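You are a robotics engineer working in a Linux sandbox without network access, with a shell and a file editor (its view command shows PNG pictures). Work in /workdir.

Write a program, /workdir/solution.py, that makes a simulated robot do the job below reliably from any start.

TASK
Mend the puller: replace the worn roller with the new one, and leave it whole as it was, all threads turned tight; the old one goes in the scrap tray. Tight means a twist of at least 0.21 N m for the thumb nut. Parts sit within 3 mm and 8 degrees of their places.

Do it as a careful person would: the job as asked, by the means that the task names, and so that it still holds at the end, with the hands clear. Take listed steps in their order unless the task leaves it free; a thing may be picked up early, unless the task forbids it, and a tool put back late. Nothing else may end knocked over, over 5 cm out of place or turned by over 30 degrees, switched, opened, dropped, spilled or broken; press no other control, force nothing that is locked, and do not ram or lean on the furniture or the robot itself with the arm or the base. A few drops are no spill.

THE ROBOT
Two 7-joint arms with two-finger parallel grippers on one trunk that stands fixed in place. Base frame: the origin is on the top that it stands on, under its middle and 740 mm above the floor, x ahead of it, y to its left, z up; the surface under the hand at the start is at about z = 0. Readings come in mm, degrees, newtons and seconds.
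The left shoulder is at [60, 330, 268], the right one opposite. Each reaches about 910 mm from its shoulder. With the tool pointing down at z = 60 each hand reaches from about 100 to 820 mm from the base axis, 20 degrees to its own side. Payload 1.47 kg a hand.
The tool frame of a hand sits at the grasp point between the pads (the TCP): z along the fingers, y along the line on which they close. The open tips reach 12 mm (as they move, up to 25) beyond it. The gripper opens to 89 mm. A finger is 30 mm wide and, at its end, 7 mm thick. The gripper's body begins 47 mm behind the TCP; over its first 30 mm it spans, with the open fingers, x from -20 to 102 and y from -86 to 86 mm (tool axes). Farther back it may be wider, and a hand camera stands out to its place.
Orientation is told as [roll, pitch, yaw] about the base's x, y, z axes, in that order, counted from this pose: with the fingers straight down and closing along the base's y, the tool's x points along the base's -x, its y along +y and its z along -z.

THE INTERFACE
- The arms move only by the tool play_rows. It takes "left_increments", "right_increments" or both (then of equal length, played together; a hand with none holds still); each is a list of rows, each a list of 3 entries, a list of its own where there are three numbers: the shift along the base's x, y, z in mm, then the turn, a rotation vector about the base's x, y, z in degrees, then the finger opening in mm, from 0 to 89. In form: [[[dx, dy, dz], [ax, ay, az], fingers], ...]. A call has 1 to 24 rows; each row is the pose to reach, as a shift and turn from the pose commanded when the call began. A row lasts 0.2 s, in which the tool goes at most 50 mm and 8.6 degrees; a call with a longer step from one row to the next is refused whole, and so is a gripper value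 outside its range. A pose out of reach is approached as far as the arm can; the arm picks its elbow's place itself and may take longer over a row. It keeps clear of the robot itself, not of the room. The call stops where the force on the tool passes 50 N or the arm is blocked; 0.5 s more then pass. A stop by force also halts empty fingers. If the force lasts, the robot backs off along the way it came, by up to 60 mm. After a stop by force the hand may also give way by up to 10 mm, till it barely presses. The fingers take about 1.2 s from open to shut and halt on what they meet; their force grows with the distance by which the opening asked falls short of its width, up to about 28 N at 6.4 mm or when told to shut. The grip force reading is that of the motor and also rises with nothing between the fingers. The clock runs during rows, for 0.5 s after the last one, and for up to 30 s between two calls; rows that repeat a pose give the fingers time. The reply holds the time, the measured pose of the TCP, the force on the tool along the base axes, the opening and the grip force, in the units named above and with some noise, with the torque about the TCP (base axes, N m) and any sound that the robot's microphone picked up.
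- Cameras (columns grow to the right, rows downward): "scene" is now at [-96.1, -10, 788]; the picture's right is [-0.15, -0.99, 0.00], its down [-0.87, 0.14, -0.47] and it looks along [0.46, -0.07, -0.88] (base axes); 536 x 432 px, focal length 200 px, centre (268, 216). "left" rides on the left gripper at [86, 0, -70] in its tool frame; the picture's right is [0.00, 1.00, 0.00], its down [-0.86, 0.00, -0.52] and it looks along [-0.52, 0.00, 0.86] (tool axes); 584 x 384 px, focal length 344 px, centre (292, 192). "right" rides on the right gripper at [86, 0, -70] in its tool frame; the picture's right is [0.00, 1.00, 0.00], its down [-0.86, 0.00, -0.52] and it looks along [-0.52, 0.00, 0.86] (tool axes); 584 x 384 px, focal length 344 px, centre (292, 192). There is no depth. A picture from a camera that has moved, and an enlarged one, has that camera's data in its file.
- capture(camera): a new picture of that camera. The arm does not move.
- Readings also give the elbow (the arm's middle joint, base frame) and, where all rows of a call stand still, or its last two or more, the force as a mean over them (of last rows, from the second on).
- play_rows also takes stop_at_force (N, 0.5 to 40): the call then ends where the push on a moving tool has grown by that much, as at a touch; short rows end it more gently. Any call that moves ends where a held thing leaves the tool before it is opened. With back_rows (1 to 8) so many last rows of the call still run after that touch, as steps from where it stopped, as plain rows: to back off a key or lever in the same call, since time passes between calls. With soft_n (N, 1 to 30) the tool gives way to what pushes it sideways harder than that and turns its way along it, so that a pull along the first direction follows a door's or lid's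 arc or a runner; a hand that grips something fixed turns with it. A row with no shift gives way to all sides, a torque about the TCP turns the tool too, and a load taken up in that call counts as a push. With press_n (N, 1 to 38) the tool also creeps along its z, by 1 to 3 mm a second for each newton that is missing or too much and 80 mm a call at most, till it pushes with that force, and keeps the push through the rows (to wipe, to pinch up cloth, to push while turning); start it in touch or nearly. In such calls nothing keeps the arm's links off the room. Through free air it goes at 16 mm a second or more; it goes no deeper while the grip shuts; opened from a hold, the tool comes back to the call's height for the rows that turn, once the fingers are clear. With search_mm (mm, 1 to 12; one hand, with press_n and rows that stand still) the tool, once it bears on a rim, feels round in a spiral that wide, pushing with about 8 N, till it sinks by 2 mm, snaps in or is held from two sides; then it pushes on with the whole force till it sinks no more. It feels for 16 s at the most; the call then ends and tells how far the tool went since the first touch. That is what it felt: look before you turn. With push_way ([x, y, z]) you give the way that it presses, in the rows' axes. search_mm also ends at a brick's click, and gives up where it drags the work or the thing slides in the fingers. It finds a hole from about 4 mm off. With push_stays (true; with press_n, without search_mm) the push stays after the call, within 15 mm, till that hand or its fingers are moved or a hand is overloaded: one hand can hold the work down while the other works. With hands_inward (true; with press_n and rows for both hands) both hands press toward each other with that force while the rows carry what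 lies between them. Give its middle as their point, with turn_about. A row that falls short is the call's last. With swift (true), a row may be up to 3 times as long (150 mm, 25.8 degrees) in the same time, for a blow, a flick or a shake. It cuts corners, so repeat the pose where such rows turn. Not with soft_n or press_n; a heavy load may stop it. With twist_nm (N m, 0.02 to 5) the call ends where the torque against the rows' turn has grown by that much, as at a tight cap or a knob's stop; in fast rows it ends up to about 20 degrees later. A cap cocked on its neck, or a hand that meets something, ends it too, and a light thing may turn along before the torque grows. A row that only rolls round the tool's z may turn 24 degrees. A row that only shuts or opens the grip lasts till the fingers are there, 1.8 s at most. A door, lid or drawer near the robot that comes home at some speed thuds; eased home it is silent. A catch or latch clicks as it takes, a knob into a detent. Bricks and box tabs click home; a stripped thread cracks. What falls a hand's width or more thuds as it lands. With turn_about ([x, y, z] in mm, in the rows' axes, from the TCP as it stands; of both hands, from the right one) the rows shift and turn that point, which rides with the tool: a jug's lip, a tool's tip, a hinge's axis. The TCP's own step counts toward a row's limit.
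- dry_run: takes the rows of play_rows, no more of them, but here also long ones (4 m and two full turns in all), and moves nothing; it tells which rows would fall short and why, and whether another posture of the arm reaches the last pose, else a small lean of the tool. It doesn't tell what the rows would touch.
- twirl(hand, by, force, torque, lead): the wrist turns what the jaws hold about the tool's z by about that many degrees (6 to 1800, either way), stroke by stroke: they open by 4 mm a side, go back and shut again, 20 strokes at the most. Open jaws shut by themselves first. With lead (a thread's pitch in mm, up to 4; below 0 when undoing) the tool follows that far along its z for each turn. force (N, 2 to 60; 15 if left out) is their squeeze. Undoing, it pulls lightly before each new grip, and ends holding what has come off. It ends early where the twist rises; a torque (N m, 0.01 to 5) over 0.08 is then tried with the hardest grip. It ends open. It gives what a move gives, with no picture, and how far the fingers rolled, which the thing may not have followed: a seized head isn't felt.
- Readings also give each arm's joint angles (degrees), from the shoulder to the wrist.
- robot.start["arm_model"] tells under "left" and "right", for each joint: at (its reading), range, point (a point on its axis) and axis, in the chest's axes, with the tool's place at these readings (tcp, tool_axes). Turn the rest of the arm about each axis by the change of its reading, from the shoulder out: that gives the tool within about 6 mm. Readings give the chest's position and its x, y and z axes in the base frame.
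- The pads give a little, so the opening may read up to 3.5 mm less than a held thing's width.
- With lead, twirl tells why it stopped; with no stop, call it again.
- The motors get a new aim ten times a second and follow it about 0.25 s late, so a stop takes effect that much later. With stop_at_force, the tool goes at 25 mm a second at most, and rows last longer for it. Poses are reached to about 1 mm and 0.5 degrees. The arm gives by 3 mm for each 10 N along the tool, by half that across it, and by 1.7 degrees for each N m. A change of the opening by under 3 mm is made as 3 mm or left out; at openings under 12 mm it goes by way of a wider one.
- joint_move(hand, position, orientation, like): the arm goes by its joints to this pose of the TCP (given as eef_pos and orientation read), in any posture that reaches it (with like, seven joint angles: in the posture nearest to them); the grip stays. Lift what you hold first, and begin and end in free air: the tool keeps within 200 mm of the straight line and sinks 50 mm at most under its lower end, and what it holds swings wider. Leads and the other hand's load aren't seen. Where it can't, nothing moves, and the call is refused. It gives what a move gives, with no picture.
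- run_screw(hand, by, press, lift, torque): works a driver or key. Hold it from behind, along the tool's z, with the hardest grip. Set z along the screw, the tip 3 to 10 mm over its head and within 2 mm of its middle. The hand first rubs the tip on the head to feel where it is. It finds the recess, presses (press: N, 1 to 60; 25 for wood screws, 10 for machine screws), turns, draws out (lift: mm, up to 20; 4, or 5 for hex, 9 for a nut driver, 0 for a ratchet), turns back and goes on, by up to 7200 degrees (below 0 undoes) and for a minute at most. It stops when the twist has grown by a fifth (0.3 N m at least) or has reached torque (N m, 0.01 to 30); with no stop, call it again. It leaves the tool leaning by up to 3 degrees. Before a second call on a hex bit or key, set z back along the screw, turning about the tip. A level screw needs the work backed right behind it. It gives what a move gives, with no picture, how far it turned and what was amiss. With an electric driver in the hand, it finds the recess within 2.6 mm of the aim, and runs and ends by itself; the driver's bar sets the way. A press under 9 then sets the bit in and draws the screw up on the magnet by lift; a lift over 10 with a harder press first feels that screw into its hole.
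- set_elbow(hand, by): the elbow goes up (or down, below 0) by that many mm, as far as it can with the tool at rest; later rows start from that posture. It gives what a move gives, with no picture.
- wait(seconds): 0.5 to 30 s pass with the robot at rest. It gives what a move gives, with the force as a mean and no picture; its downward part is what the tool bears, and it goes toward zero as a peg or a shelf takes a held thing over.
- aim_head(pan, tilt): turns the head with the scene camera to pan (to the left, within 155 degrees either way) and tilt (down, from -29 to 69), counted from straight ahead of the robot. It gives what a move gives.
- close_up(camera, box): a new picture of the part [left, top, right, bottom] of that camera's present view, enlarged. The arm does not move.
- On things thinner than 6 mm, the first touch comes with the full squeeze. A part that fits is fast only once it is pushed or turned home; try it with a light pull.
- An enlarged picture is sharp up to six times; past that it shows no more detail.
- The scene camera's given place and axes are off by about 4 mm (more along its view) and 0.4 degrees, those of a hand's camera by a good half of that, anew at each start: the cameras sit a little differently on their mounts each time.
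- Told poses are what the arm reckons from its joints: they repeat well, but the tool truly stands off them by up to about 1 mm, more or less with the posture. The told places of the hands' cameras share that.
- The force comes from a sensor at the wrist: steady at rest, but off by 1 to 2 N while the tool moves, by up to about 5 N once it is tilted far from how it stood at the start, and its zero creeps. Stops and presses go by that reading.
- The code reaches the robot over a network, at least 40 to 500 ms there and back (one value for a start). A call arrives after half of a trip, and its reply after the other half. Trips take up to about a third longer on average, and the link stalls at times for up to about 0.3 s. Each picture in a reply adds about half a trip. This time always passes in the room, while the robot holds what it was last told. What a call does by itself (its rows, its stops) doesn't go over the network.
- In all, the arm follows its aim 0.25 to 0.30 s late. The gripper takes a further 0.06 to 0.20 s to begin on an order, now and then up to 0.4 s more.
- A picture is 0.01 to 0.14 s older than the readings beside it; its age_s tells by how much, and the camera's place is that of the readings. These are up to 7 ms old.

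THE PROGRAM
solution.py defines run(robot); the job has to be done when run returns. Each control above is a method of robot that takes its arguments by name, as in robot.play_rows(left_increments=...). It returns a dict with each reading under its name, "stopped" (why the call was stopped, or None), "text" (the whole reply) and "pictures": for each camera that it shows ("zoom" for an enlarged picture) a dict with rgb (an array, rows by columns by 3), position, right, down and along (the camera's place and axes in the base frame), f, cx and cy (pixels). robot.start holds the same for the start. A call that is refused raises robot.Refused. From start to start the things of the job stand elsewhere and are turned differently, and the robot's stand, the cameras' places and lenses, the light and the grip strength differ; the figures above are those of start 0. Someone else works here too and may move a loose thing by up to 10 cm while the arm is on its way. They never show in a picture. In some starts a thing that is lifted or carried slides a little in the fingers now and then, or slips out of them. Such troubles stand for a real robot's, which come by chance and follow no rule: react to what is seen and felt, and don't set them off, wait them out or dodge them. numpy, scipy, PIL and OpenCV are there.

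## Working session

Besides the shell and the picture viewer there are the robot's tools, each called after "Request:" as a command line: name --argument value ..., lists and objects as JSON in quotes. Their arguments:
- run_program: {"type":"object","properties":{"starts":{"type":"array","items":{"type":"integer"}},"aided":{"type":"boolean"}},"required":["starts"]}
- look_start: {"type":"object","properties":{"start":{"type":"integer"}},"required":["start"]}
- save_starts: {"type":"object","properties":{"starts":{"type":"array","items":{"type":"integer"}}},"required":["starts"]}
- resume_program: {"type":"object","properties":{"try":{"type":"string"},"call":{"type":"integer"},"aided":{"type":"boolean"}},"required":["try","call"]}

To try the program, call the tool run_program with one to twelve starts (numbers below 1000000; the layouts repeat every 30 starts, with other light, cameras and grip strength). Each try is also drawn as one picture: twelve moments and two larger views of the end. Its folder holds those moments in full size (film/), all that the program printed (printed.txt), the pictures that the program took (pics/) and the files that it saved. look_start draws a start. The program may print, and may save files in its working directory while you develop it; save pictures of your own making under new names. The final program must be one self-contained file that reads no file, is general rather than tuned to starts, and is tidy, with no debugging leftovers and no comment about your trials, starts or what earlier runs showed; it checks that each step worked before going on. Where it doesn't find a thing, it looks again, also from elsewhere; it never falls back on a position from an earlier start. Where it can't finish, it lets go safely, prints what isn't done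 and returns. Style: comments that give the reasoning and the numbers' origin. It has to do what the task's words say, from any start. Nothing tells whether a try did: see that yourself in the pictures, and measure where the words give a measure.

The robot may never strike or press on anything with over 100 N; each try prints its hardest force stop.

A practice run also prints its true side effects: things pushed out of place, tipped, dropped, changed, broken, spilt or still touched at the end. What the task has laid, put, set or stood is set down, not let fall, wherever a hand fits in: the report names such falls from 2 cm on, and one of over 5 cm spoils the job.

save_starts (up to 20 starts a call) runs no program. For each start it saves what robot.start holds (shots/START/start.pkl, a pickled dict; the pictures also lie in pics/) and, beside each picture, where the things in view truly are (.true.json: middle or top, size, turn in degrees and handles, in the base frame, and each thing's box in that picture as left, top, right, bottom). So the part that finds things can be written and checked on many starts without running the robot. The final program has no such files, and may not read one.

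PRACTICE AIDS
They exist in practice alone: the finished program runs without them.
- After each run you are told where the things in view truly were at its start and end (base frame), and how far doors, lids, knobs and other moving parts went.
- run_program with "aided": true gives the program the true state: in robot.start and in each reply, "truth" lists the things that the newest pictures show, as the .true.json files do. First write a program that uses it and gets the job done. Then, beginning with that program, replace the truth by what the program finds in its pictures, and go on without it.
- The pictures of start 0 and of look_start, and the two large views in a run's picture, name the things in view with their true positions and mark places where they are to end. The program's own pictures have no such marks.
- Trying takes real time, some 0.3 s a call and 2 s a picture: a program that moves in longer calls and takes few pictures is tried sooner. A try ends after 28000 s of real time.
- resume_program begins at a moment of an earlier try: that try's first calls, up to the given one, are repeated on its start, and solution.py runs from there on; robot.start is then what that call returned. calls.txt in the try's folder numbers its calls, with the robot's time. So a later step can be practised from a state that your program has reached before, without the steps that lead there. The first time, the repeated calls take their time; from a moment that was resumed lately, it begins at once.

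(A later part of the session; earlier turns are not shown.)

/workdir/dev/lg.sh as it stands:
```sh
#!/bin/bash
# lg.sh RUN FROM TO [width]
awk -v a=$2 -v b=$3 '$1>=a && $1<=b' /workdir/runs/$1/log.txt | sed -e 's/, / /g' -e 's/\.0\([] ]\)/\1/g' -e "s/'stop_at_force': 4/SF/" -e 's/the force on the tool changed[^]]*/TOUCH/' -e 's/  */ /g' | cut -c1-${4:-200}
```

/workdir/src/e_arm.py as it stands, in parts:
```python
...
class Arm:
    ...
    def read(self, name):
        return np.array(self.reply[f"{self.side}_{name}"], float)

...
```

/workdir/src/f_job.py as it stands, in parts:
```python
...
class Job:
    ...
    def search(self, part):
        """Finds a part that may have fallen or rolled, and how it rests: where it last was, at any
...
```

```bash
cd /workdir && dev/lg.sh 029_start42 266 304 200 | grep -v "land\|dry right\|fit UPSIDE\|fit EDGE" | cut -c1-200 | head -70; cat /tmp/s.py
```

```text
 266 622.6 play r 10 [0 0 0] [0 0 230] 40.4 -> [329.6 31.3 121.6] [0.2 -0.2 -11.2] F [0.1 -0.4 -0.3] M -0.01 w 40 j137 [-25 83 -87] 
 267 624.4 play r 1 [0 0 0] [0 0 0] 0 -> [329.5 31.6 121.6] [0.2 -0.1 -11.5] F [0.2 1.6 0] M -0.03 w 28.4 j137 [-25 83 -87] 
 268 628.2 play r 10 [0 0 -0.8] [0 0 -230] 0 {'twist_nm': 0.1} -> [330.5 31 120.9] [-0.1 0.1 117.9] F [3.2 2.6 0.1] M 0.02 w 27.6 j137 [7 47 121] 
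 269 629.7 play r 1 [0 0 0] [0 0 0] 40.4 -> [329.4 31.2 120.9] [-0.1 0.1 118.4] F [0.1 0.1 -0.4] M 0 w 40 j137 [7 47 121] 
 270 632.7 play r 10 [0 0 0.2] [0 0 230] 40.4 -> [328.9 31.1 121.8] [-0.1 -0.1 -11.3] F [0 -0.2 -0.3] M -0.01 w 40 j137 [-25 83 -88] 
 271 634.2 play r 1 [0 0 0] [0 0 0] 0 -> [329.4 31.8 121.8] [-0.1 -0.1 -11.7] F [0.6 2.2 -0.4] M -0.03 w 28.8 j137 [-24 82 -87] 
 272 637 play r 10 [0 0 -0.8] [0 0 -230] 0 {'twist_nm': 0.1} -> [330.9 31.8 120.7] [-0.2 0.3 -145.9] F [-0.8 0.4 -0.1] M -0.27 w 27.6 j137 [-5 59 28] ['stopped in row 7 (right hand): the torque grew b
 273 637 capture {'camera': 'right'} 
 273 637 fit Shapebrass <330.03 30.99 109.64 y86.5 t0.0> q0.92 
 273 637 fit Shapebrass <329.80 31.48 112.93 y90 t0.0> q0.16 
 273 637 fit Shapebrass <329.95 31.21 118.16 y90 t0.0> q0.11 
 273 637 fit Shapebrass <329.94 31.28 120.33 y90 t0.0> q0.12 
 273 637 fit Shapebrass <329.99 31.17 124.63 y90 t0.0> q0.08 
 273 637 fit Shapebrass <330.00 31.04 132.96 y90 t0.0> q0.17 
 273 637 fit Shapebrass <330.05 31.11 133.09 y90 t0.0> q0.17 
 273 637 << height_on_pins ( view thumb nut) = 0
 273 637 >> tighten ( right thumb nut)
 274 639.2 play r 1 [0 0 0] [0 0 0] 40.4 -> [330.9 31.9 120.7] [-0.1 0.2 -145.3] F [-0.3 -0.3 -0.2] M -0.01 w 40 j137 [-5 59 27] 
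 275 641 play r 4 [0 0 0.3] [0 0 79.1] 40.4 -> [331.3 31.9 121.7] [0.1 0.3 -66.1] F [0 -0.2 -0.6] M -0.01 w 40 j137 [-18 73 -44] 
 276 642.2 play r 1 [-0.9 -0.6 0] [-0.2 -0.3 0] 40.4 -> [330.6 30.9 121.4] [0.1 0.3 -66.4] F [-0.1 -0.3 -0.4] M -0.01 w 40 j137 [-19 74 -44] 
 277 643.9 play r 1 [0 0 0] [0 0 0] 0 -> [330.4 31.4 121.3] [-0.1 -0.1 -66.3] F [1.4 -0.7 -0.1] M 0.02 w 29.3 j137 [-18 73 -44] 
 278 656.3 twir r {'hand': 'right' 'by': 90 'force': 28 'torque': 0.36 'lead': 1.25} -> [330.3 31.4 120.2] [-0.1 -0.2 -70.2] F [-0.2 -0.1 -0.4] M -0.01 w 44.4 j137 [-16 72 -41] ['fingers rolled: 1.0' 
 279 658.1 play r 1 [0 0 0] [0 0 0] 42.4 -> [330.3 31.4 120.1] [-0.1 -0.2 -70.2] F [-0.5 -0.2 -0.3] M -0.01 w 41.2 j137 [-16 72 -41] 
 280 659.5 play r 2 [0 0 59.8] [0 0 0] 42.4 -> [330.3 31.4 180.2] [0 -0.2 -70.2] F [-0.6 -0.4 -0.2] M -0.01 w 41.2 j137 [-37 92 -48] 
 280 659.5 >> check_seated ( thumb nut)
 280 659.5 >> inspect ( thumb nut)
 281 661.1 play r 3 [-0.3 -0.2 0] [0.2 -0.1 -19.8] 42.4 -> [330.2 31.2 180.3] [-0.1 -0.2 -89.8] F [-0.4 0.1 -0.3] M -0.01 w 41.2 j137 [-38 92 -33] 
 282 661.1 capture {'camera': 'right'} 
 282 661.1 fit Shapebrass <329.93 31.18 109.89 y91.2 t0.0> q0.69 
 282 661.1 fit Shapebrass <329.89 31.23 109.98 y91.3 t0.0> q0.69 
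 282 661.1 fit Shapebrass <329.97 31.26 117.16 y90 t0.0> q0.22 
 282 661.1 fit Shapebrass <330.18 31.22 123.24 y90 t0.0> q0.20 
 282 661.1 fit Shapebrass <330.07 31.23 124.51 y90 t0.0> q0.19 
 282 661.1 fit Shapebrass <330.13 31.19 131.84 y90 t0.0> q0.19 
 282 661.1 fit Shapebrass <330.15 31.24 136.48 y90 t0.0> q0.27 
 282 661.1 >> search ( thumb nut)
 283 663.8 play r 5 [0 0 149.9] [0 0 0] 42.4 -> [329.9 31 330.2] [-0.1 -0.2 -89.7] F [0.3 -0.5 -0.9] M 0 w 41.2 j137 [-52 114 -25] 
 285 670 play r 24 [-20.7 -528 -0] [0 -0.1 -113] 42.4 -> [308.7 -496.6 330.2] [0 0.3 157.3] F [-0.3 0.2 -0.2] M -0.01 w 41.2 j137 [-134 137 35] 
 286 672.9 play r 10 [-98.9 -246.7 0] [-0 -0 -47.1] 42.4 -> [209.9 -743.8 330.2] [-0.1 -0.2 110.1] F [-0.3 -0.2 -0.2] M 0 w 41.2 j137 [-145 118 42] 
 287 676.5 join r {'hand': 'right' 'position': [210.38886306329425 -743.5647531457996 329.99999999999994] 'orientation': [0 0 109.99999999999999] 'like': [-70 0 0 100 0 80 0]} -> [209.9 -743.5 330.1] 
 288 678 aim_head {'pan': 0 'tilt': 62} 
 289 678 capture {'camera': 'scene'} 
 290 678 close_up {'camera': 'scene' 'box': [137 114 400 326]} 
 290 678 >> examine ( thumb nut <390.22 36.04 16.00 y0 t0.0> (array array array array))
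 290 678 >> views_round ( <390.22 36.04 16.00 y0 t0.0>)
 292 685.5 play r 24 [182.2 514.5 -72.1] [0.1 -0.2 -1.6] 42.4 -> [392.5 -228.3 257.7] [0 0 108.5] F [-0.5 0.2 0.3] M -0.01 w 41.2 j137 [-46 50 59] 
 293 687.8 play r 6 [24.4 184.2 -18] [0 -0 -0.4] 42.4 -> [416.9 -44.2 240.1] [-0.3 0 108.1] F [-0.6 0 -0.1] M 0 w 41.2 j137 [-55 78 82] 
 294 687.8 capture {'camera': 'right'} 
 295 687.8 close_up {'camera': 'right' 'box': [116 32 501 285]} 
 297 693.7 play r 16 [30.6 143.8 -0] [-0.1 0 120] 42.4 -> [447.6 98.8 240] [0.1 -0.2 -132] F [-0.4 -0.3 -0.2] M -0.01 w 41.2 j137 [-89 122 -18] 
 298 693.7 capture {'camera': 'right'} 
 299 693.7 close_up {'camera': 'right' 'box': [70 6 506 293]} 
 301 699.5 play r 16 [-140.2 -45.3 0] [0.1 0.1 120] 42.4 -> [306.8 53.5 239] [-0.2 0 -12] F [-0.9 0 -0.2] M 0 w 41.2 j137 [-70 129 -108] 
 302 699.5 capture {'camera': 'right'} 
 303 699.5 close_up {'camera': 'right' 'box': [96 43 456 279]} 
 303 699.5 << views_round ( <390.22 36.04 16.00 y0 t0.0>) = (view view view)
 303 699.5 fit NUT <334.71 -10.38 16.00 y1.6 t0.0> q0.48 
 303 699.5 fit NUT <328.90 -1.29 16.00 y1.2 t0.0> q0.38 
 303 699.5 fit NUT <335.07 -20.62 16.00 y2.6 t0.0> q0.42 
 303 699.5 fit NUT <357.27 -36.23 16.00 y0.2 t0.0> q0.39 
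 303 699.5 fit NUT <357.73 37.22 16.00 y-5.4 t0.0> q0.36 
 303 699.5 fit NUT <328.74 63.02 16.00 y1.5 t0.0> q0.46 
 303 699.5 fit NUT <358.15 43.59 16.00 y0.7 t0.0> q0.48 
 303 699.5 fit NUT <324.69 37.03 16.00 y-3.1 t0.0> q0.60 
 303 699.5 fit NUT <337.56 69.63 16.00 y-1.1 t0.0> q0.62 
 303 699.5 fit NUT <310.58 -54.68 16.00 y-0 t0.0> q0.35 
 303 699.5 fit NUT <328.73 2.13 16.00 y6.8 t0.0> q0.47 
 303 699.5 fit NUT <333.38 18.51 16.00 y-0.4 t0.0> q0.44 
 303 699.5 fit NUT <379.30 12.34 16.00 y-1.9 t0.0> q0.39 
 303 699.5 fit NUT <382.33 3.26 16.00 y0.1 t0.0> q0.37 
import sys; exec(open('/workdir/dev/v.py').read())
run=sys.argv[1]; calls=[int(a) for a in sys.argv[3:]]
ims=[]
for n,f,last,ls in shots(run):
    if n in calls:
        im=cv2.imread(f); im=cv2.resize(im,(584,384)); cv2.putText(im,str(n),(3,16),0,0.6,(0,0,255),2); ims.append(im)
c=int(sys.argv[2])
while len(ims)%c: ims.append(0*ims[0])
cv2.imwrite('/tmp/m.png',np.vstack([np.hstack(ims[i:i+c]) for i in range(0,len(ims),c)]))
```

```bash
cd /workdir && python /tmp/s.py 029_start42 2 273 282 448 545 548 && ls -la /tmp/m.png; grep -n "check_seated\|height_on_pins" runs/029_start42/log.txt | cut -c1-120
```

```text
-rw-r--r-- 1 agent agent 803083 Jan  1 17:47 /tmp/m.png
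344: 188  442.8 >> check_seated ( new roller)
356: 190  444.0 << height_on_pins ( view new roller) = 2.55
424: 212  492.4 >> check_seated ( bridge)
436: 214  493.6 << height_on_pins ( view bridge) = 0.42
556: 273  637.0 << height_on_pins ( view thumb nut) = 0
566: 280  659.5 >> check_seated ( thumb nut)
651: 303  699.5 !! check_seated Failure (the thumb nut is not in its seat)
824: 352  825.7 << height_on_pins ( view thumb nut) = 0.16
971: 447 1039.1 << height_on_pins ( view thumb nut) = 0
979: 453 1060.0 >> check_seated ( thumb nut)
991: 455 1061.8 << height_on_pins ( view thumb nut) = 0
1198: 539 1259.3 << height_on_pins ( view thumb nut) = 0
1208: 546 1283.7 >> check_seated ( thumb nut)
1220: 548 1285.2 << height_on_pins ( view thumb nut) = 0
```

View /tmp/m.png

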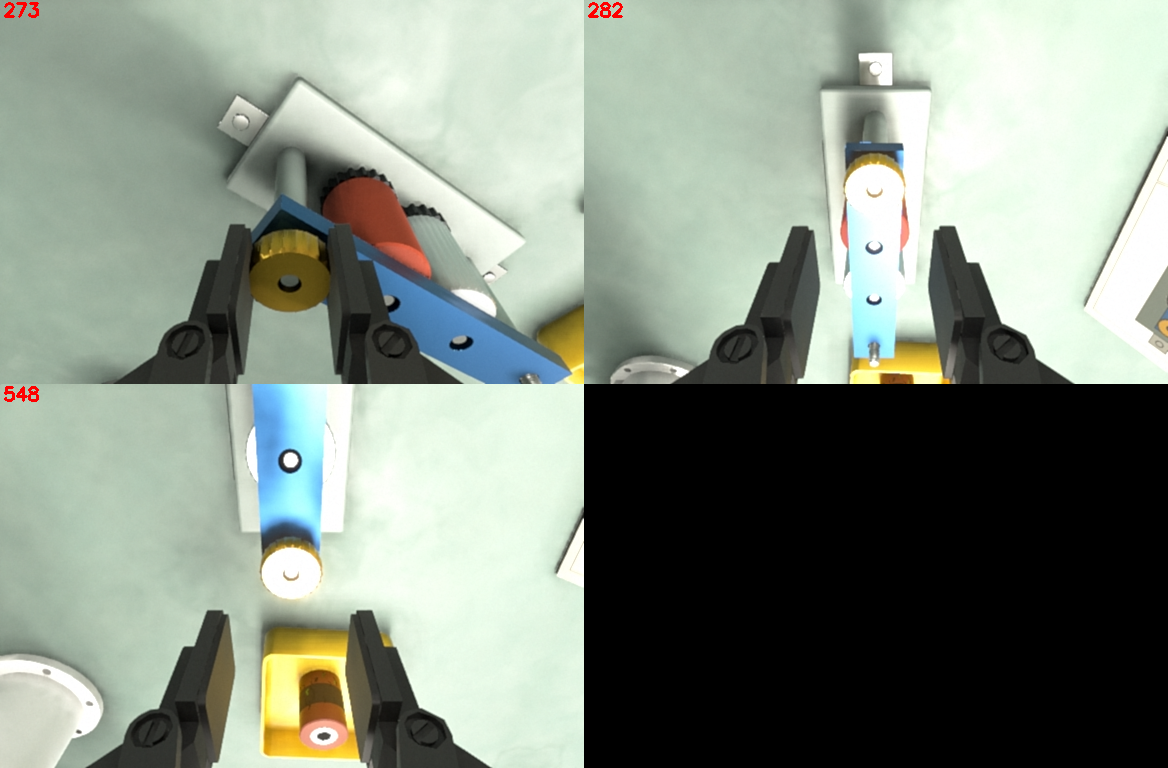

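```bash
cd /workdir && dev/lg.sh 029_start44 120 166 170 | grep -v "land\|dry right\|  fit" | cut -c1-175 | head -60
```

```text
 120 233.5 play r 10 [0 0 -0] [0 0 -230] 40.4 -> [280.4 -60.9 126.3] [0.3 -0.1 115.3] F [-0.1 -0.1 -0.3] M 0 w 39.9 j137 [-28 73 72] 
 121 234.8 play r 1 [0 0 0] [0 0 0] 0 -> [281.4 -60.9 126.5] [0.1 -0.1 115.4] F [2.3 1.1 -0.5] M 0.01 w 28.7 j137 [-29 73 71] 
 122 237.5 play r 10 [0 0 0.8] [0 0 230] 0 -> [279.6 -60.9 126.8] [0.5 0 -14.3] F [-3.2 2.9 -0.6] M -0.02 w 27.7 j137 [7 44 -131] 
 123 238.3 play r 1 [0 0 2.5] [0 0 0] 0 -> [279.6 -60.9 126.8] [0.5 0 -14.2] F [-0.7 5.3 -2.3] M -0.01 w 27.7 j137 [7 44 -131] 
 123 238.3 >> draw_off ( right)
 124 239.3 play r 1 [0 0 19.1] [0 0 0] 0 {SF.0} -> [279.7 -60.8 126.8] [0.4 0 -14.1] F [-0.4 0.5 -0.7] M 0.02 w 27.7 j137 [7 44 -130] ["stopped in row 1 (right hand): TOU
 125 240.2 play r 1 [-0.1 0.1 0] [0 0 0] 0 -> [279.6 -60.8 126.8] [0.4 0 -14.2] F [-0.2 0.3 -0.4] M 0.03 w 27.7 j137 [7 44 -130] 
 126 241.2 play r 1 [0 0 22.2] [0 0 0] 0 {SF.0} -> [279.7 -60.8 126.8] [0.4 0 -14.2] F [0.1 0.3 -0.5] M 0.03 w 27.7 j137 [7 44 -130] ["stopped in row 1 (right hand): TOUC
 127 242.1 play r 1 [0 0 0] [0 0 0] 0 -> [279.7 -60.8 126.8] [0.4 0 -14.2] F [0 0.2 -0.5] M 0.03 w 27.7 j137 [7 44 -130] 
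 128 243.2 play r 1 [0 0 22.2] [0 0 0] 0 {SF.0} -> [279.7 -60.8 126.8] [0.4 0 -14.2] F [-0.1 0.3 -0.6] M 0.03 w 27.7 j137 [7 44 -130] ["stopped in row 1 (right hand): TOU
 129 244 play r 1 [-0 0 0] [0 0 0] 0 -> [279.7 -60.8 126.8] [0.4 0 -14.2] F [-0.1 0.2 -0.5] M 0.02 w 27.7 j137 [7 44 -130] 
 130 245.1 play r 1 [0 0 22.2] [0 0 0] 0 {SF.0} -> [279.7 -60.8 126.8] [0.4 0.1 -14.2] F [-0.1 0.2 -0.6] M 0.03 w 27.7 j137 [7 44 -130] ["stopped in row 1 (right hand): T
 131 245.9 play r 1 [-0 0 0] [0 0 0] 0 -> [279.7 -60.8 126.8] [0.4 0 -14.2] F [0 0.2 -0.5] M 0.02 w 27.7 j137 [7 44 -130] 
 132 246.9 play r 1 [0 0 22.2] [0 0 0] 0 {SF.0} -> [279.7 -60.8 126.8] [0.4 0.1 -14.2] F [0 0.2 -0.5] M 0.02 w 27.7 j137 [7 44 -130] ["stopped in row 1 (right hand): TOUC
 133 247.8 play r 1 [0 0 0] [0 0 0] 0 -> [279.7 -60.8 126.8] [0.4 0.1 -14.2] F [0 0.2 -0.5] M 0.02 w 27.7 j137 [7 44 -130] 
 134 248.8 play r 1 [0 0 22.2] [0 0 0] 0 {SF.0} -> [279.7 -60.9 126.8] [0.4 0.1 -14.2] F [0 0.3 -0.5] M 0.03 w 27.7 j137 [8 44 -130] ["stopped in row 1 (right hand): TOUC
 135 249.7 play r 1 [0 0 0] [0 0 0] 0 -> [279.7 -60.8 126.8] [0.4 0.1 -14.2] F [-0.1 0.3 -0.4] M 0.02 w 27.7 j137 [8 44 -130] 
 135 249.7 !! draw_off Failure (the thumb nut sticks)
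 135 249.7 !! unscrew Failure (the thumb nut sticks)
 135 249.7 !! lift_off Failure (the thumb nut sticks)
 135 249.7 !! take_off Failure (the thumb nut sticks)
 136 251 play r 1 [0 0 0] [0 0 0] 42.4 -> [279.7 -61.6 126.7] [0.2 0 -14.4] F [-0.1 0.1 -0.4] M 0 w 41.9 j137 [7 44 -130] 
 137 252 play r 2 [0 0 53.2] [0 0 0] 42.4 -> [280.5 -61.4 180] [0.3 0 -14.4] F [-0.5 -0.4 -0.2] M -0.01 w 41.9 j137 [10 39 -131] 
 137 252 >> inspect ( thumb nut)
 138 255 play r 11 [0.5 -0.3 0] [-0.3 0.3 -76.2] 42.4 -> [281 -61.5 180] [-0.3 -0.3 -90.8] F [0.2 0 -0.5] M 0 w 41.9 j137 [-6 52 -63] 
 139 255 capture {'camera': 'right'} 
 139 255 fit Shapebrass <280.15 -61.10 112.94 y89.5 t0.0> q0.47 
 139 255 fit Shapebrass <280.60 -61.18 116.64 y90.4 t0.0> q1.00 
 139 255 fit Shapebrass <280.62 -61.02 116.87 y88.4 t0.0> q1.00 
 139 255 fit Shapebrass <280.15 -61.12 121.50 y89.6 t0.0> q0.41 
 139 255 fit Shapebrass <280.16 -61.19 126.75 y89.6 t0.0> q0.19 
 139 255 fit Shapebrass <280.01 -61.14 130.83 y89.6 t0.0> q0.22 
 139 255 fit Shapebrass <280.39 -61.20 133.60 y89.6 t0.0> q0.22 
 139 255 << height_on_pins ( view thumb nut) = 6.64
 139 255 << inspect ( thumb nut) = 6.64
 140 258.6 join l {'hand': 'left' 'position': [210.28886306329423 743.4647531457997 329.99999999999994] 'orientation': [0 0 -109.99999999999999] 'like': [-70 0 0 100 0 80
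 141 260.3 play r 5 [0 0 150] [0 0 0] 42.4 -> [280.5 -61.9 330.2] [-0.2 -0.3 -90.6] F [-0.2 0.1 -0.5] M 0 w 41.9 j137 [-7 41 -63] 
 143 265.9 play r 24 [5.6 -478 -0] [-0 -0.1 -123.4] 42.4 -> [286.3 -539.8 330.1] [-0.4 -0.1 145.7] F [-0.1 0.2 -0.2] M 0 w 41.9 j137 [-58 11 -15] 
 144 268 play r 7 [-75.7 -204.2 0] [-0 0 -36] 42.4 -> [210.2 -744.6 329.5] [-0.2 -0.2 109.9] F [-0.2 0.3 -1.1] M -0.01 w 41.9 j137 [-70 0 0] 
 145 268.9 join r {'hand': 'right' 'position': [210.28886306329423 -743.4647531457997 329.99999999999994] 'orientation': [0 0 109.99999999999999] 'like': [-70 0 0 100 0 8
 145 268.9 >> take_off ( thumb nut)
 145 268.9 >> lift_off ( thumb nut)
 145 268.9 >> unscrew ( thumb nut)
 145 268.9 >> reach_down ( thumb nut 115.66)
 146 272.1 join l {'hand': 'left' 'position': [210.28886306329423 743.4647531457997 329.99999999999994] 'orientation': [0 0 -109.99999999999999] 'like': [-170 0 100 100 0
 147 277.8 play r 24 [130.5 518.9 -112.4] [0 0.1 4.4] 42.4 -> [340.7 -224 217.1] [0.2 -0.1 114.6] F [0 -0.1 -0.3] M 0 w 41.9 j137 [-36 46 54] 
 148 280.1 play r 8 [-60.7 163.8 -37.4] [0 0 1.5] 42.4 -> [279.6 -60.3 180] [0.1 -0.1 116.1] F [-0.1 -0.1 -0.4] M 0.01 w 41.9 j137 [-26 64 73] 
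 149 281.2 play r 1 [0.2 -0.3 -7.4] [-0 -0 -0.1] 42.4 -> [280.2 -61.4 172.8] [0.1 -0.2 115.6] F [-0.2 0.2 -0.5] M 0.01 w 41.9 j137 [-26 65 73] 
 150 284.4 play r 6 [-0 -0 -45] [0 0 0] 42.4 {SF.0} -> [280.5 -61.7 127.6] [0.1 -0.2 115.5] F [0 -0.1 -0.4] M 0 w 41.9 j137 [-28 73 72] 
 150 284.4 << sink (right <280.15 -61.17 127.64 y115.7 t0.0> 5) = -0.04
 150 284.4 << reach_down ( thumb nut 115.66) = grip(NUT <0.00 0.00 -11.00 y0 t0.0> 30.40)
 151 285.3 play r 1 [0 0 0] [0 0 0] 40.4 -> [280.5 -61.6 127.7] [0.1 -0.2 115.5] F [0 -0.1 -0.4] M 0 w 41.9 j137 [-28 73 72] 
 152 286.8 play r 1 [0 0 0] [0 0 0] 0 -> [281.5 -60.9 128.2] [-0.1 -0.2 115.6] F [2.7 1.2 -0.5] M 0.02 w 28.7 j137 [-28 73 72] 
 153 287.6 play r 1 [0 0 2.5] [0 0 0] 0 -> [281.5 -60.9 128.2] [-0.1 -0.2 115.5] F [4.6 1.8 -5.9] M 0.02 w 28.7 j137 [-28 73 72] 
 154 289.4 play r 1 [0 0 0] [0 0 0] 40.4 -> [281.6 -60.9 128.2] [0 -0.2 115.6] F [-0.2 0 -0.6] M -0.01 w 40.3 j137 [-28 73 72] 
 155 290.2 play r 1 [-0 0.1 -2.5] [-0 -0.1 0] 40.4 -> [280.5 -61.1 128.3] [0 -0.2 115.6] F [-0.2 0 -0.4] M 0 w 40.9 j137 [-28 73 72] 
 156 291.7 play r 1 [0 0 0] [0 0 0] 0 -> [281.4 -60.8 128.4] [-0.2 -0.2 115.6] F [2.3 0.9 -0.7] M 0.03 w 28.4 j137 [-28 73 72] 
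 157 294.4 play r 10 [0 0 0.8] [0 0 230] 0 -> [280.7 -61.1 128.1] [0.4 -0.2 -14.2] F [-0.2 -2 0.1] M 0.02 w 27.7 j137 [7 44 -130] 
 158 295.2 play r 1 [0 0 2.5] [0 0 0] 0 -> [280.7 -61.2 128.1] [0.3 -0.2 -14.4] F [2.4 1.3 -7.3] M 0.03 w 27.7 j137 [7 44 -130] 
 159 296.9 play r 1 [0 0 0] [0 0 0] 40.4 -> [280.7 -61.1 128.1] [0.4 -0.2 -14.4] F [-0.1 0 -0.7] M 0 w 39.9 j137 [7 44 -130] 
```

```bash
cd /workdir && dev/lg.sh 029_start44 233 275 150 | grep -v "land\|dry right\|fit Shapered.*q0.[0-5]" | cut -c1-150 | head -70; dev/lg.sh 029_start44 322 392 130 | grep "twist_nm\|height_on\|sink" | cut -c1-150
```

```text
 233 453.7 play r 7 [0 0 122] [0 -0 0] 0 -> [201.5 98.3 175.2] [-0.1 -0.1 -73.6] F [-0.1 0.2 -1.9] M -0.01 w 43.2 j137 [-24 95 -36] 
 234 455.5 play r 6 [79.1 -64.3 -0.1] [0 -0 -16.8] 0 -> [281 33.7 174.8] [0 0.2 -90.4] F [0 0.5 -1.9] M -0.01 w 43.2 j137 [-46 107 -16] 
 235 456.8 play r 1 [-0 -0 -15.9] [0 0 0] 0 {SF.0} -> [281 33.6 158.6] [0 0.1 -90.4] F [-0.4 0.6 -1.9] M -0.01 w 43.2 j137 [-44 104 -18] 
 235 456.8 << sink (right <280.89 33.83 159.00 y-90.4 t0.0>) = -0.40
 236 456.8 capture {'camera': 'right'} 
 237 456.8 close_up {'camera': 'right' 'box': [163 213 424 384]} 
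 237 456.8 fit Shapered <280.58 33.55 167.38 y-89.5 t0.2> q0.98 
 237 456.8 fit Shapered <280.58 33.55 167.38 y-89.4 t0.2> q0.98 
 237 456.8 << in_hand ( right) = <280.58 33.55 167.38 y-89.5 t0.2>
 237 456.8 << offer ( new roller) = <281.13 33.98 73.62 y-91.4 t0.0>
 237 456.8 >> lower ( <281.13 33.98 73.62 y-91.4 t0.0> 55 ([0.87 0.5 0. 0. 0. 0. ] [0. 1. 0. 0. 0. 0.] [-0.87 0.5 0. 0. 0. 0. ] [-0.87 -0.5 0. 0. 0. 0
 238 458.3 play r 1 [0.2 0.2 0] [-0.1 0 -0.9] 0 -> [281 33.3 158.6] [0 0.1 -91.4] F [-0.2 0.4 -1.9] M -0.01 w 43.2 j137 [-44 105 -17] 
 239 460.8 play r 16 [-0 -0 -30.3] [0 0 0] 0 {SF.0} -> [281.1 33.5 140.6] [0 0.2 -91.3] F [-0.1 0.4 -1.8] M -0.01 w 43.2 j137 [-39 99 -19] ["stopped i
 240 461.7 play r 1 [-0 0.1 0] [0 0 0] 0 -> [281.1 33.4 140.2] [0.1 0.1 -91.4] F [-0.1 0.4 -1.7] M -0.01 w 43.2 j137 [-39 99 -19] 
 241 462.9 play r 12 [-0 -0 -12] [0 0 0] 0 {SF.0} -> [281.3 33.8 139.9] [0 -0.1 -91.4] F [-0.1 0.2 -1.9] M -0.01 w 43.2 j137 [-38 98 -20] ["stopped in
 241 462.9 << sink (right <281.13 33.98 128.62 y-91.4 t0.0> 15 0.00) = 11.28
 242 462.9 capture {'camera': 'right'} 
 243 464.2 play r 1 [0 0 3] [-0 -0 0] 0 -> [281 34.3 143.1] [0 -0.1 -91.4] F [-0.2 0.4 -1.9] M -0.01 w 43.2 j137 [-39 99 -19] 
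 244 465.1 play r 1 [0.8 0.5 -0.1] [0.1 -0 0] 0 -> [281.8 34.1 142.8] [0 -0.1 -91.4] F [-0.2 0.3 -2] M -0.01 w 43.2 j137 [-38 98 -20] 
 245 466.8 play r 15 [-0 -0 -14.2] [0 0 0] 0 {SF.0} -> [281.7 33.8 140.2] [0 -0.2 -91.4] F [-0.2 0 -1.1] M -0.01 w 43.2 j137 [-38 97 -20] ["stopped in
 246 467.7 play r 1 [-0 0 0] [0 0 0] 0 -> [281.5 34 140.7] [0 0.2 -91.4] F [-0.6 -1.4 -1.8] M -0.01 w 43.2 j137 [-38 98 -20] 
 247 468.8 play r 12 [-0 -0 -11.6] [0 0 0] 0 {SF.0} -> [281.4 33.9 140.7] [0 0.3 -91.4] F [-0.2 -0.8 -0.9] M -0.01 w 43.2 j137 [-39 98 -20] ["stopped 
 247 468.8 << sink (right <281.13 33.98 128.62 y-91.4 t0.0> 15 0.00) = 12.08
 248 468.8 capture {'camera': 'right'} 
 249 470 play r 1 [0 0 3] [0 -0 0] 0 -> [281.3 34.7 144] [0 0.3 -91.4] F [-0.2 -0.2 -2.1] M -0.01 w 43.2 j137 [-39 99 -19] 
 250 470.9 play r 1 [-0.2 0.8 -0.1] [-0.3 0 0] 0 -> [281.5 35.3 143.6] [0 -0.2 -91.4] F [-0.2 0.3 -1.9] M -0.01 w 43.2 j137 [-38 98 -20] 
 251 472.6 play r 16 [-0 -0 -15] [0 0 0] 0 {SF.0} -> [281.5 35 141.6] [0 -0.2 -91.4] F [-0.1 -0.3 -1.3] M -0.01 w 43.2 j137 [-37 97 -20] ["stopped in 
 252 473.4 play r 1 [-0 -0 0] [0 0 0] 0 -> [281.4 35 141.6] [0 -0.2 -91.4] F [-0.2 -0.3 -1.7] M -0.01 w 43.2 j137 [-37 97 -20] 
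 253 474.7 play r 13 [-0 -0 -13] [0 0 0] 0 {SF.0} -> [281.4 35 141.5] [0 -0.2 -91.4] F [-0.2 -0.3 -0.6] M -0.01 w 43.2 j137 [-37 97 -20] ["stopped in 
 253 474.7 << sink (right <281.13 33.98 128.62 y-91.4 t0.0> 15 0.00) = 12.88
 254 474.7 capture {'camera': 'right'} 
 255 475.9 play r 1 [0 0 3] [-0 -0 0] 0 -> [281.4 35.5 144.6] [0 -0.2 -91.4] F [-0.3 0.5 -1.7] M -0.01 w 43.2 j137 [-38 98 -19] 
 256 476.8 play r 1 [-1.1 -0.7 -0] [0.2 -0 0] 0 -> [280.4 34.7 144.5] [0 -0.2 -91.4] F [-0.1 0.3 -1.9] M -0.01 w 43.2 j137 [-39 99 -19] 
 257 479.1 play r 16 [-0 -0 -15.9] [0 0 0] 0 {SF.0} -> [281.2 33.8 139.4] [0 -0.2 -91.4] F [0.6 -0.2 -2.1] M -0.01 w 43.2 j137 [-37 97 -20] ["stopped 
 258 479.9 play r 1 [0.1 -0 0] [0 0 0] 0 -> [281.2 33.8 139.6] [0.1 -0.1 -91.5] F [0.6 -2.3 -2.8] M -0.01 w 43.2 j137 [-38 98 -20] 
 259 481.2 play r 11 [-0 -0 -10.8] [0 0 0] 0 {SF.0} -> [281.4 33.7 139.7] [0.1 0.1 -91.4] F [0.4 -0.3 -2.3] M -0.01 w 43.2 j137 [-38 98 -19] ["stopped
 259 481.2 << sink (right <281.13 33.98 128.62 y-91.4 t0.0> 15 0.00) = 11.08
 260 481.2 capture {'camera': 'right'} 
 261 482.4 play r 1 [0 -0 3] [-0 -0 0] 0 -> [280 34.8 142.6] [0 0.1 -91.4] F [0.1 0.1 -1.9] M -0.01 w 43.2 j137 [-39 99 -19] 
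 262 483.3 play r 1 [-0.7 -0.5 0] [-0.1 0.1 0] 0 -> [280.1 34.6 142.3] [0 0.2 -91.4] F [-0.1 0.3 -2.1] M -0.01 w 43.2 j137 [-39 99 -19] 
 263 484.8 play r 14 [-0 -0 -14] [0 0 0] 0 {SF.0} -> [280.5 34.1 141.1] [0.1 0.1 -91.4] F [0.2 -0.5 -1.5] M -0.01 w 43.2 j137 [-39 99 -19] ["stopped i
 264 485.6 play r 1 [0 -0.1 0] [0 0 0] 0 -> [279.4 34 141.9] [0.1 0.1 -91.4] F [0.5 0.2 -1.4] M -0.01 w 43.2 j137 [-39 100 -19] 
 265 487.1 play r 13 [-0 -0 -12.5] [0 0 0] 0 {SF.0} -> [280.4 33.1 140] [0.1 0.1 -91.4] F [0.7 -0.1 -1.5] M -0.01 w 43.2 j137 [-39 99 -19] ["stopped i
 266 488 play r 1 [0.1 -0 0] [0 0 0] 0 -> [280.4 33.5 140.5] [0.1 0 -91.4] F [0 -1.6 -2] M -0.02 w 43.2 j137 [-38 98 -19] 
 267 489.4 play r 12 [-0 -0 -11.4] [0 0 0] 0 {SF.0} -> [281 33.7 140.1] [0.1 0.1 -91.4] F [0.5 -0.3 -1.6] M 0 w 43.2 j137 [-38 98 -19] ["stopped in ro
 267 489.4 << sink (right <281.13 33.98 128.62 y-91.4 t0.0> 15 0.00) = 11.48
 268 489.4 capture {'camera': 'right'} 
 269 490.6 play r 1 [-0 -0 3] [0 -0 -0] 0 -> [280.2 34.5 143.8] [0 0.2 -91.4] F [-0.1 0.3 -1.9] M -0.01 w 43.2 j137 [-39 100 -19] 
 270 491.5 play r 1 [0.4 -1 -0.2] [-0.1 0.1 0] 0 -> [280.4 33.4 143.3] [0.1 -0.3 -91.4] F [-0.1 0.5 -2.1] M -0.01 w 43.2 j137 [-39 99 -19] 
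 271 495.2 play r 15 [-0 -0 -14.5] [0 0 0] 0 {SF.0} -> [280 33.1 128.8] [0.1 -0.3 -91.4] F [0.2 0.5 -1.8] M 0 w 43.2 j137 [-32 92 -21] 
 271 495.2 << sink (right <281.13 33.98 128.62 y-91.4 t0.0> 15 0.00) = 0.18
 271 495.2 >> lower ( <281.13 33.98 73.62 y-91.4 t0.0> 10 ([0 0 0 0 0 5] [ 0 0 0 0 0 -5] [ 0 0 0 0 0 10] [ 0 0 0 0 0 -10] [ 0 0 0 0 0 15] [ 0 0 0 0 0 
 272 496.1 play r 1 [0.2 0.9 0] [0.1 0 0] 0 -> [280.1 33.3 128] [0.1 -0.5 -91.5] F [0.3 -0.9 -2.2] M 0 w 43.2 j137 [-31 90 -21] 
 273 501.4 play r 19 [-0 -0 -44.8] [0 0 0] 0 {'stop_at_force': 11.0} -> [281 32.6 83.7] [0.2 -0.4 -91.5] F [1.8 -3.2 0.5] M -0.03 w 43.2 j137 [-11 69 
 273 501.4 << sink (right <281.13 33.98 83.62 y-91.4 t0.0> 18 0.00) = 0.08
 274 504.9 play r 13 [-0 -0 -13] [0 0 0] 0 {'stop_at_force': 11.0} -> [281.5 32.2 73.7] [0.1 -0.5 -91.7] F [0.3 -3.7 1.7] M -0.02 w 43.2 j137 [-8 66 -
 274 504.9 << sink (right <281.13 33.98 73.62 y-91.4 t0.0> 10 3) = 0.08
 275 506.7 play r 1 [0 0 0] [0 0 0] 56 -> [281.5 32.2 73.7] [0.1 -0.5 -91.6] F [-0.1 0.3 -0.7] M 0 w 55.4 j137 [-8 66 -11] 
 327 598.2 << sink (right <281.58 83.30 129.13 y-3.2 t0.0> 15 3) = 5.67
 328 598.2 << height_on_pins ( view thumb nut) = 12.80
 333 604.8 << sink (right <281.58 83.30 129.13 y-3.2 t0.0> 15 3) = 6.07
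 334 604.8 << height_on_pins ( view thumb nut) = 13.87
 339 611.1 << sink (right <281.58 83.30 129.13 y-3.2 t0.0> 15 3) = 6.27
 340 611.1 << height_on_pins ( view thumb nut) = 12.64
 345 617.6 << sink (right <281.58 83.30 129.13 y-3.2 t0.0> 15 3) = 6.07
 346 617.6 << height_on_pins ( view thumb nut) = 12.61
 351 625.1 << sink (right <281.58 83.30 129.13 y-3.2 t0.0> 15 3) = -0.33
 352 628.6 play r 10 [0 0 -0.8] [0 0 -230] 0 {'twist_nm': 0.1} -> [281.5 82.7 128.1] [0.4 -0.2 126.6] F [2.1 1.4 -1.1] M 0.03 w 27
 357 638 play r 10 [0 0 -0.8] [0 0 -230] 0 {'twist_nm': 0.1} -> [281.8 82 126.3] [0 0 126.6] F [3.2 -4.4 0] M 0.03 w 27.7 j137 [18
 362 647.6 play r 10 [0 0 -0.8] [0 0 -230] 0 {'twist_nm': 0.1} -> [281.8 82 125] [-0.1 -0.1 126.9] F [1.6 -2.3 -0.7] M 0.03 w 27.7
 367 657.2 play r 10 [0 0 -0.8] [0 0 -230] 0 {'twist_nm': 0.1} -> [281.9 82 124.4] [0 0 126.6] F [1.3 -3.6 -0.7] M 0.01 w 27.7 j13
 371 666.5 play r 10 [0 0 -0.8] [0 0 -230] 0 {'twist_nm': 0.1} -> [282.2 81.7 124] [-0.1 -0.1 126.1] F [1.3 -2.2 -0.8] M 0.04 w 27
 375 675 play r 10 [0 0 -0.8] [0 0 -230] 0 {'twist_nm': 0.1} -> [281.7 82.3 122.9] [0 0 126.5] F [1.3 -2.6 -0.6] M 0.03 w 27.7 j13
 379 683.2 play r 10 [0 0 -0.8] [0 0 -230] 0 {'twist_nm': 0.1} -> [281.7 82 121.9] [-0.1 -0.1 126.5] F [2.1 -2.6 -0.8] M 0.05 w 27
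 383 692.6 play r 10 [0 0 -0.8] [0 0 -230] 0 {'twist_nm': 0.1} -> [281.8 82.2 121.8] [-0.1 -0.1 126.3] F [1 -3.2 -0.6] M 0.03 w 27
 387 701.4 play r 10 [0 0 -0.8] [0 0 -230] 0 {'twist_nm': 0.1} -> [281.8 82.3 120.9] [-0.1 -0.1 126.8] F [0.5 -3.7 0.1] M 0.02 w 2
 391 709.1 play r 10 [0 0 -0.8] [0 0 -230] 0 {'twist_nm': 0.1} -> [282.1 82.8 120.2] [-0.2 -0.1 -136.3] F [0.3 0.3 -0.7] M -0.25 w
 392 709.1 << height_on_pins ( view thumb nut) = 0.34
```

```bash
cd /workdir && cat > dev/tilt.py <<'E'
import re,glob,sys,numpy as np
rows=[]
for f in sorted(glob.glob(sys.argv[1]+'/log.txt')):
    L=open(f).read().split('\n'); cur=None
    for l in L:
        m=re.search(r'>> set_down \( (\w+) <([-\d.]+) ([-\d.]+) ([-\d.]+) y([-\d.]+) t([\d.]+)>',l)
        if m:
            side=m.group(1); x,y,z,yaw,t=map(float,m.groups()[1:]); cur=None
            if t>35:
                sy=330 if side=='left' else -330
                cur=dict(f=f.split('/')[1],n=l.split()[0],side=side[0],x=x,y=y,t=t,w=(yaw-np.degrees(np.arctan2(y-sy,x-60)))%360,r=np.hypot(x-60,y-sy),ev=set(),j='')
        elif cur:
            if 'leant' in l: cur['ev'].add('LEAN')
            if 'out of reach' in l: cur['ev'].add('reach')
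            if 'passed its limit' in l: cur['ev'].add('HARD')
            m=re.search(r'j137 (\[[^\]]*\])',l)
            if m and 'stop_at_force' in l: cur['j']=m.group(1)
            if '<< set_down' in l or '!! set_down' in l:
                cur['ok']='True' in l or '!!' in l; rows.append(cur); cur=None
for r in sorted(rows,key=lambda r:r['w']):
    print(r['f'][:3]+r['f'][9:],r['n'],r['side'],'w%.0f r%.0f t%.0f (%.0f %.0f)'%(r['w'],r['r'],r['t'],r['x'],r['y']),r['j'].replace(',',''),'ok' if r['ok'] else 'FAIL',*r['ev'])
E
python dev/tilt.py 'runs/02[3-9]*'; cat dev/inject.py; cat dev/plan.py | head -30
```

```text
02519 777 r w87 r442 t65 (137 105) [66 46 164] ok
02519 659 l w122 r245 t45 (134 97) [22 21 -160] ok
0253 469 r w141 r253 t38 (107 -81) [-60 114 -15] ok
02824 475 l w142 r383 t65 (148 -43) [23 27 -176] ok
02519 350 r w143 r607 t65 (299 228) [-75 162 -12] ok
02939 643 r w143 r599 t60 (319 209) [-81 153 157] ok
02524 312 r w143 r560 t65 (343 153) [-60 129 173] ok
02824 314 r w143 r621 t65 (324 232) [102 -18 -14] ok
02810 293 r w165 r572 t38 (271 201) [19 50 -44] ok
02939 608 r w180 r612 t60 (330 219) [-56 121 -122] FAIL
02526 389 r w180 r363 t45 (211 -0) [-35 78 118] ok
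02526 675 r w180 r363 t45 (211 -0) [-18 101 -130] ok
02519 733 r w180 r374 t65 (175 26) [33 51 -150] FAIL reach
02939 478 r w180 r388 t65 (174 41) [20 66 -148] FAIL reach
02519 815 r w180 r400 t45 (155 58) [-17 108 -128] ok
02519 831 r w180 r406 t65 (156 65) [148 -52 83] ok
02939 531 r w180 r404 t60 (174 58) [13 76 -126] ok
02939 575 r w180 r404 t60 (174 58) [-7 105 -122] FAIL reach
02939 601 r w180 r595 t60 (291 219) [-52 121 -124] FAIL
02526 484 r w180 r391 t60 (192 38) [25 52 -160] ok
02834 766 r w198 r577 t60 (357 164) [-105 147 28] ok
0286 469 r w199 r505 t60 (375 65) [-96 132 38] ok
02939 663 r w199 r427 t65 (161 85) [-98 158 4] ok LEAN
0281 581 r w199 r444 t60 (219 84) [6 40 -49] ok
02526 527 r w199 r426 t60 (161 84) [57 8 -176] ok
02824 554 r w199 r413 t65 (180 65) [68 -9 -175] ok
0289 325 r w199 r454 t65 (200 102) [-13 58 -86] ok
0281 410 r w199 r454 t65 (200 101) [7 41 -51] ok
02939 614 r w199 r587 t60 (355 177) [-67 120 -128] FAIL
0253 678 r w199 r533 t65 (278 156) [-30 66 53] ok
0281 561 r w199 r437 t60 (219 77) [35 14 -23] ok
0253 670 r w199 r419 t65 (294 17) [-58 61 65] FAIL
02943 411 r w217 r518 t60 (437 24) [139 -108 -118] ok
0253 521 r w217 r396 t65 (300 -15) [29 -11 -13] ok
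02939 497 r w218 r425 t65 (168 81) [21 32 -176] ok LEAN
02824 517 r w218 r376 t60 (373 -122) [-8 19 -171] ok
0253 500 r w218 r389 t65 (300 -24) [-56 54 37] ok
02943 391 r w218 r377 t60 (206 18) [140 -121 -98] ok
02524 388 r w218 r360 t65 (150 18) [-58 49 -32] FAIL LEAN
02524 397 r w218 r360 t65 (150 18) [-58 50 -31] FAIL LEAN
02524 406 r w218 r360 t65 (150 18) [-57 49 -28] FAIL LEAN
02524 416 r w218 r360 t65 (150 18) [-67 47 -37] FAIL LEAN
02519 741 r w236 r423 t65 (382 -55) [5 9 -164] ok
02943 473 r w236 r465 t45 (441 -62) [-126 146 -144] ok
02511 301 r w236 r467 t60 (347 38) [7 25 -156] ok
02528 289 r w237 r380 t65 (380 -124) [-119 122 -163] ok
02511 318 r w254 r413 t65 (348 -33) [-4 22 -156] ok
02511 547 r w254 r413 t65 (348 -34) [-11 30 -154] ok
02939 620 r w255 r405 t60 (121 71) [-72 124 -162] FAIL HARD
02939 627 r w275 r264 t60 (162 -87) [-32 62 -146] FAIL


# ======================================================== dev only: lets loads fall, to test recovery
_play = Arm.play
_I = {"rng": None, "left": 4}
def _inject(self, steps, **o):
    if _I["rng"] is None: _I["rng"] = np.random.default_rng(int(abs(self.robot.start["left_eef_pos"][0] * 1000 + self.robot.start["pictures"]["scene"]["rgb"].sum())))
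    if self.load and not o and len(steps) >= 5 and np.linalg.norm(steps[-1][:2]) > 30 and _I["left"] and _I["rng"].random() < 0.4:
        _I["left"] -= 1
        k = int(_I["rng"].integers(3, len(steps) + 1)); rows = self.rows(steps[:k])
        for row in rows[self.side + "_increments"][-3:]: row[2] = float(min(self.load.width + 12, 89))
        self.reply = self.robot.play_rows(**rows); self.aim = self.aim.nudged(steps[k - 1])
        part, self.load = self.load.part, None
        _L("!! INJECT", part.name, _fmt(self.aim)); self.play([np.zeros(6)])
        raise Dropped(part)
    return _play(self, steps, **o)
Arm.play = _inject
exec(open('/workdir/dev/v.py').read())
import pickle,time
class Fake:
    class Refused(Exception): pass
    def __init__(s,n): s.start=pickle.load(open(f'/workdir/shots/{n}/start.pkl','rb'))
class A(Arm):
    def reaches(self,goals): return all(np.linalg.norm(g.place([0,0,247])-self.shoulder)<720 and gap(g.at,self.shoulder)>170 for g in goals)
    def park(self,swivel=0): pass
    def follow(self,way,*then):
        ok=self.reaches(way+list(then))
        if ok: self.go(*way)
        return ok
    def go(self,*goals):
        for g in goals: self.trail+=self.route(self.aim,g); self.aim=g; self.reply=dict(self.reply); self.reply[self.side+'_joint angles']=[0]*6+[self.sign*(self.wrist(g)-180)]
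    def sink(self,goal,*a,**k): self.aim=goal; return 0
    def fingers(self,o): self.load=None; self.opening=o
    def rise(self,z=HOVER): self.aim=self.aim.at_height(z)
    @property
    def pose(self): return self.aim if hasattr(self,'aim') else Arm.pose.fget(self)
def job_for(n):
    t=truth(n); r=Fake(n); j=Job(r); j.arms=[A(r,'left'),A(r,'right')]; j.main=j.arms[1]
    for a in j.arms: a.trail=[]
    c=t['bearing bridge']['centre']; j.puller=Pose.level(c[0],c[1],94,90)
    j.tray.form=TRAY; j.tray.pose=Pose.level(c[0]+30,c[1]-270,40,-92)
    c=t['new roller']['centre']; j.new.form=ROLLER; j.new.pose=Pose.level(c[0],c[1],60,t['new roller']['yaw'])
    l=t['film puller leaflet']; j.leaflet=Pose.level(*l['centre'][:2],0,l['yaw'])*Pose.level(0,-87,0)
    _,grip=j.bridge.grasp(ORIGIN,BRIDGE); j.main.opening=89
    j.kept_free=BRIDGE.pillars(j.free_places(j.main,grip)[0]*grip.held)
    return j
def P(p): return (int((520-p[1])*0.4),int((680-p[0])*0.4))
```

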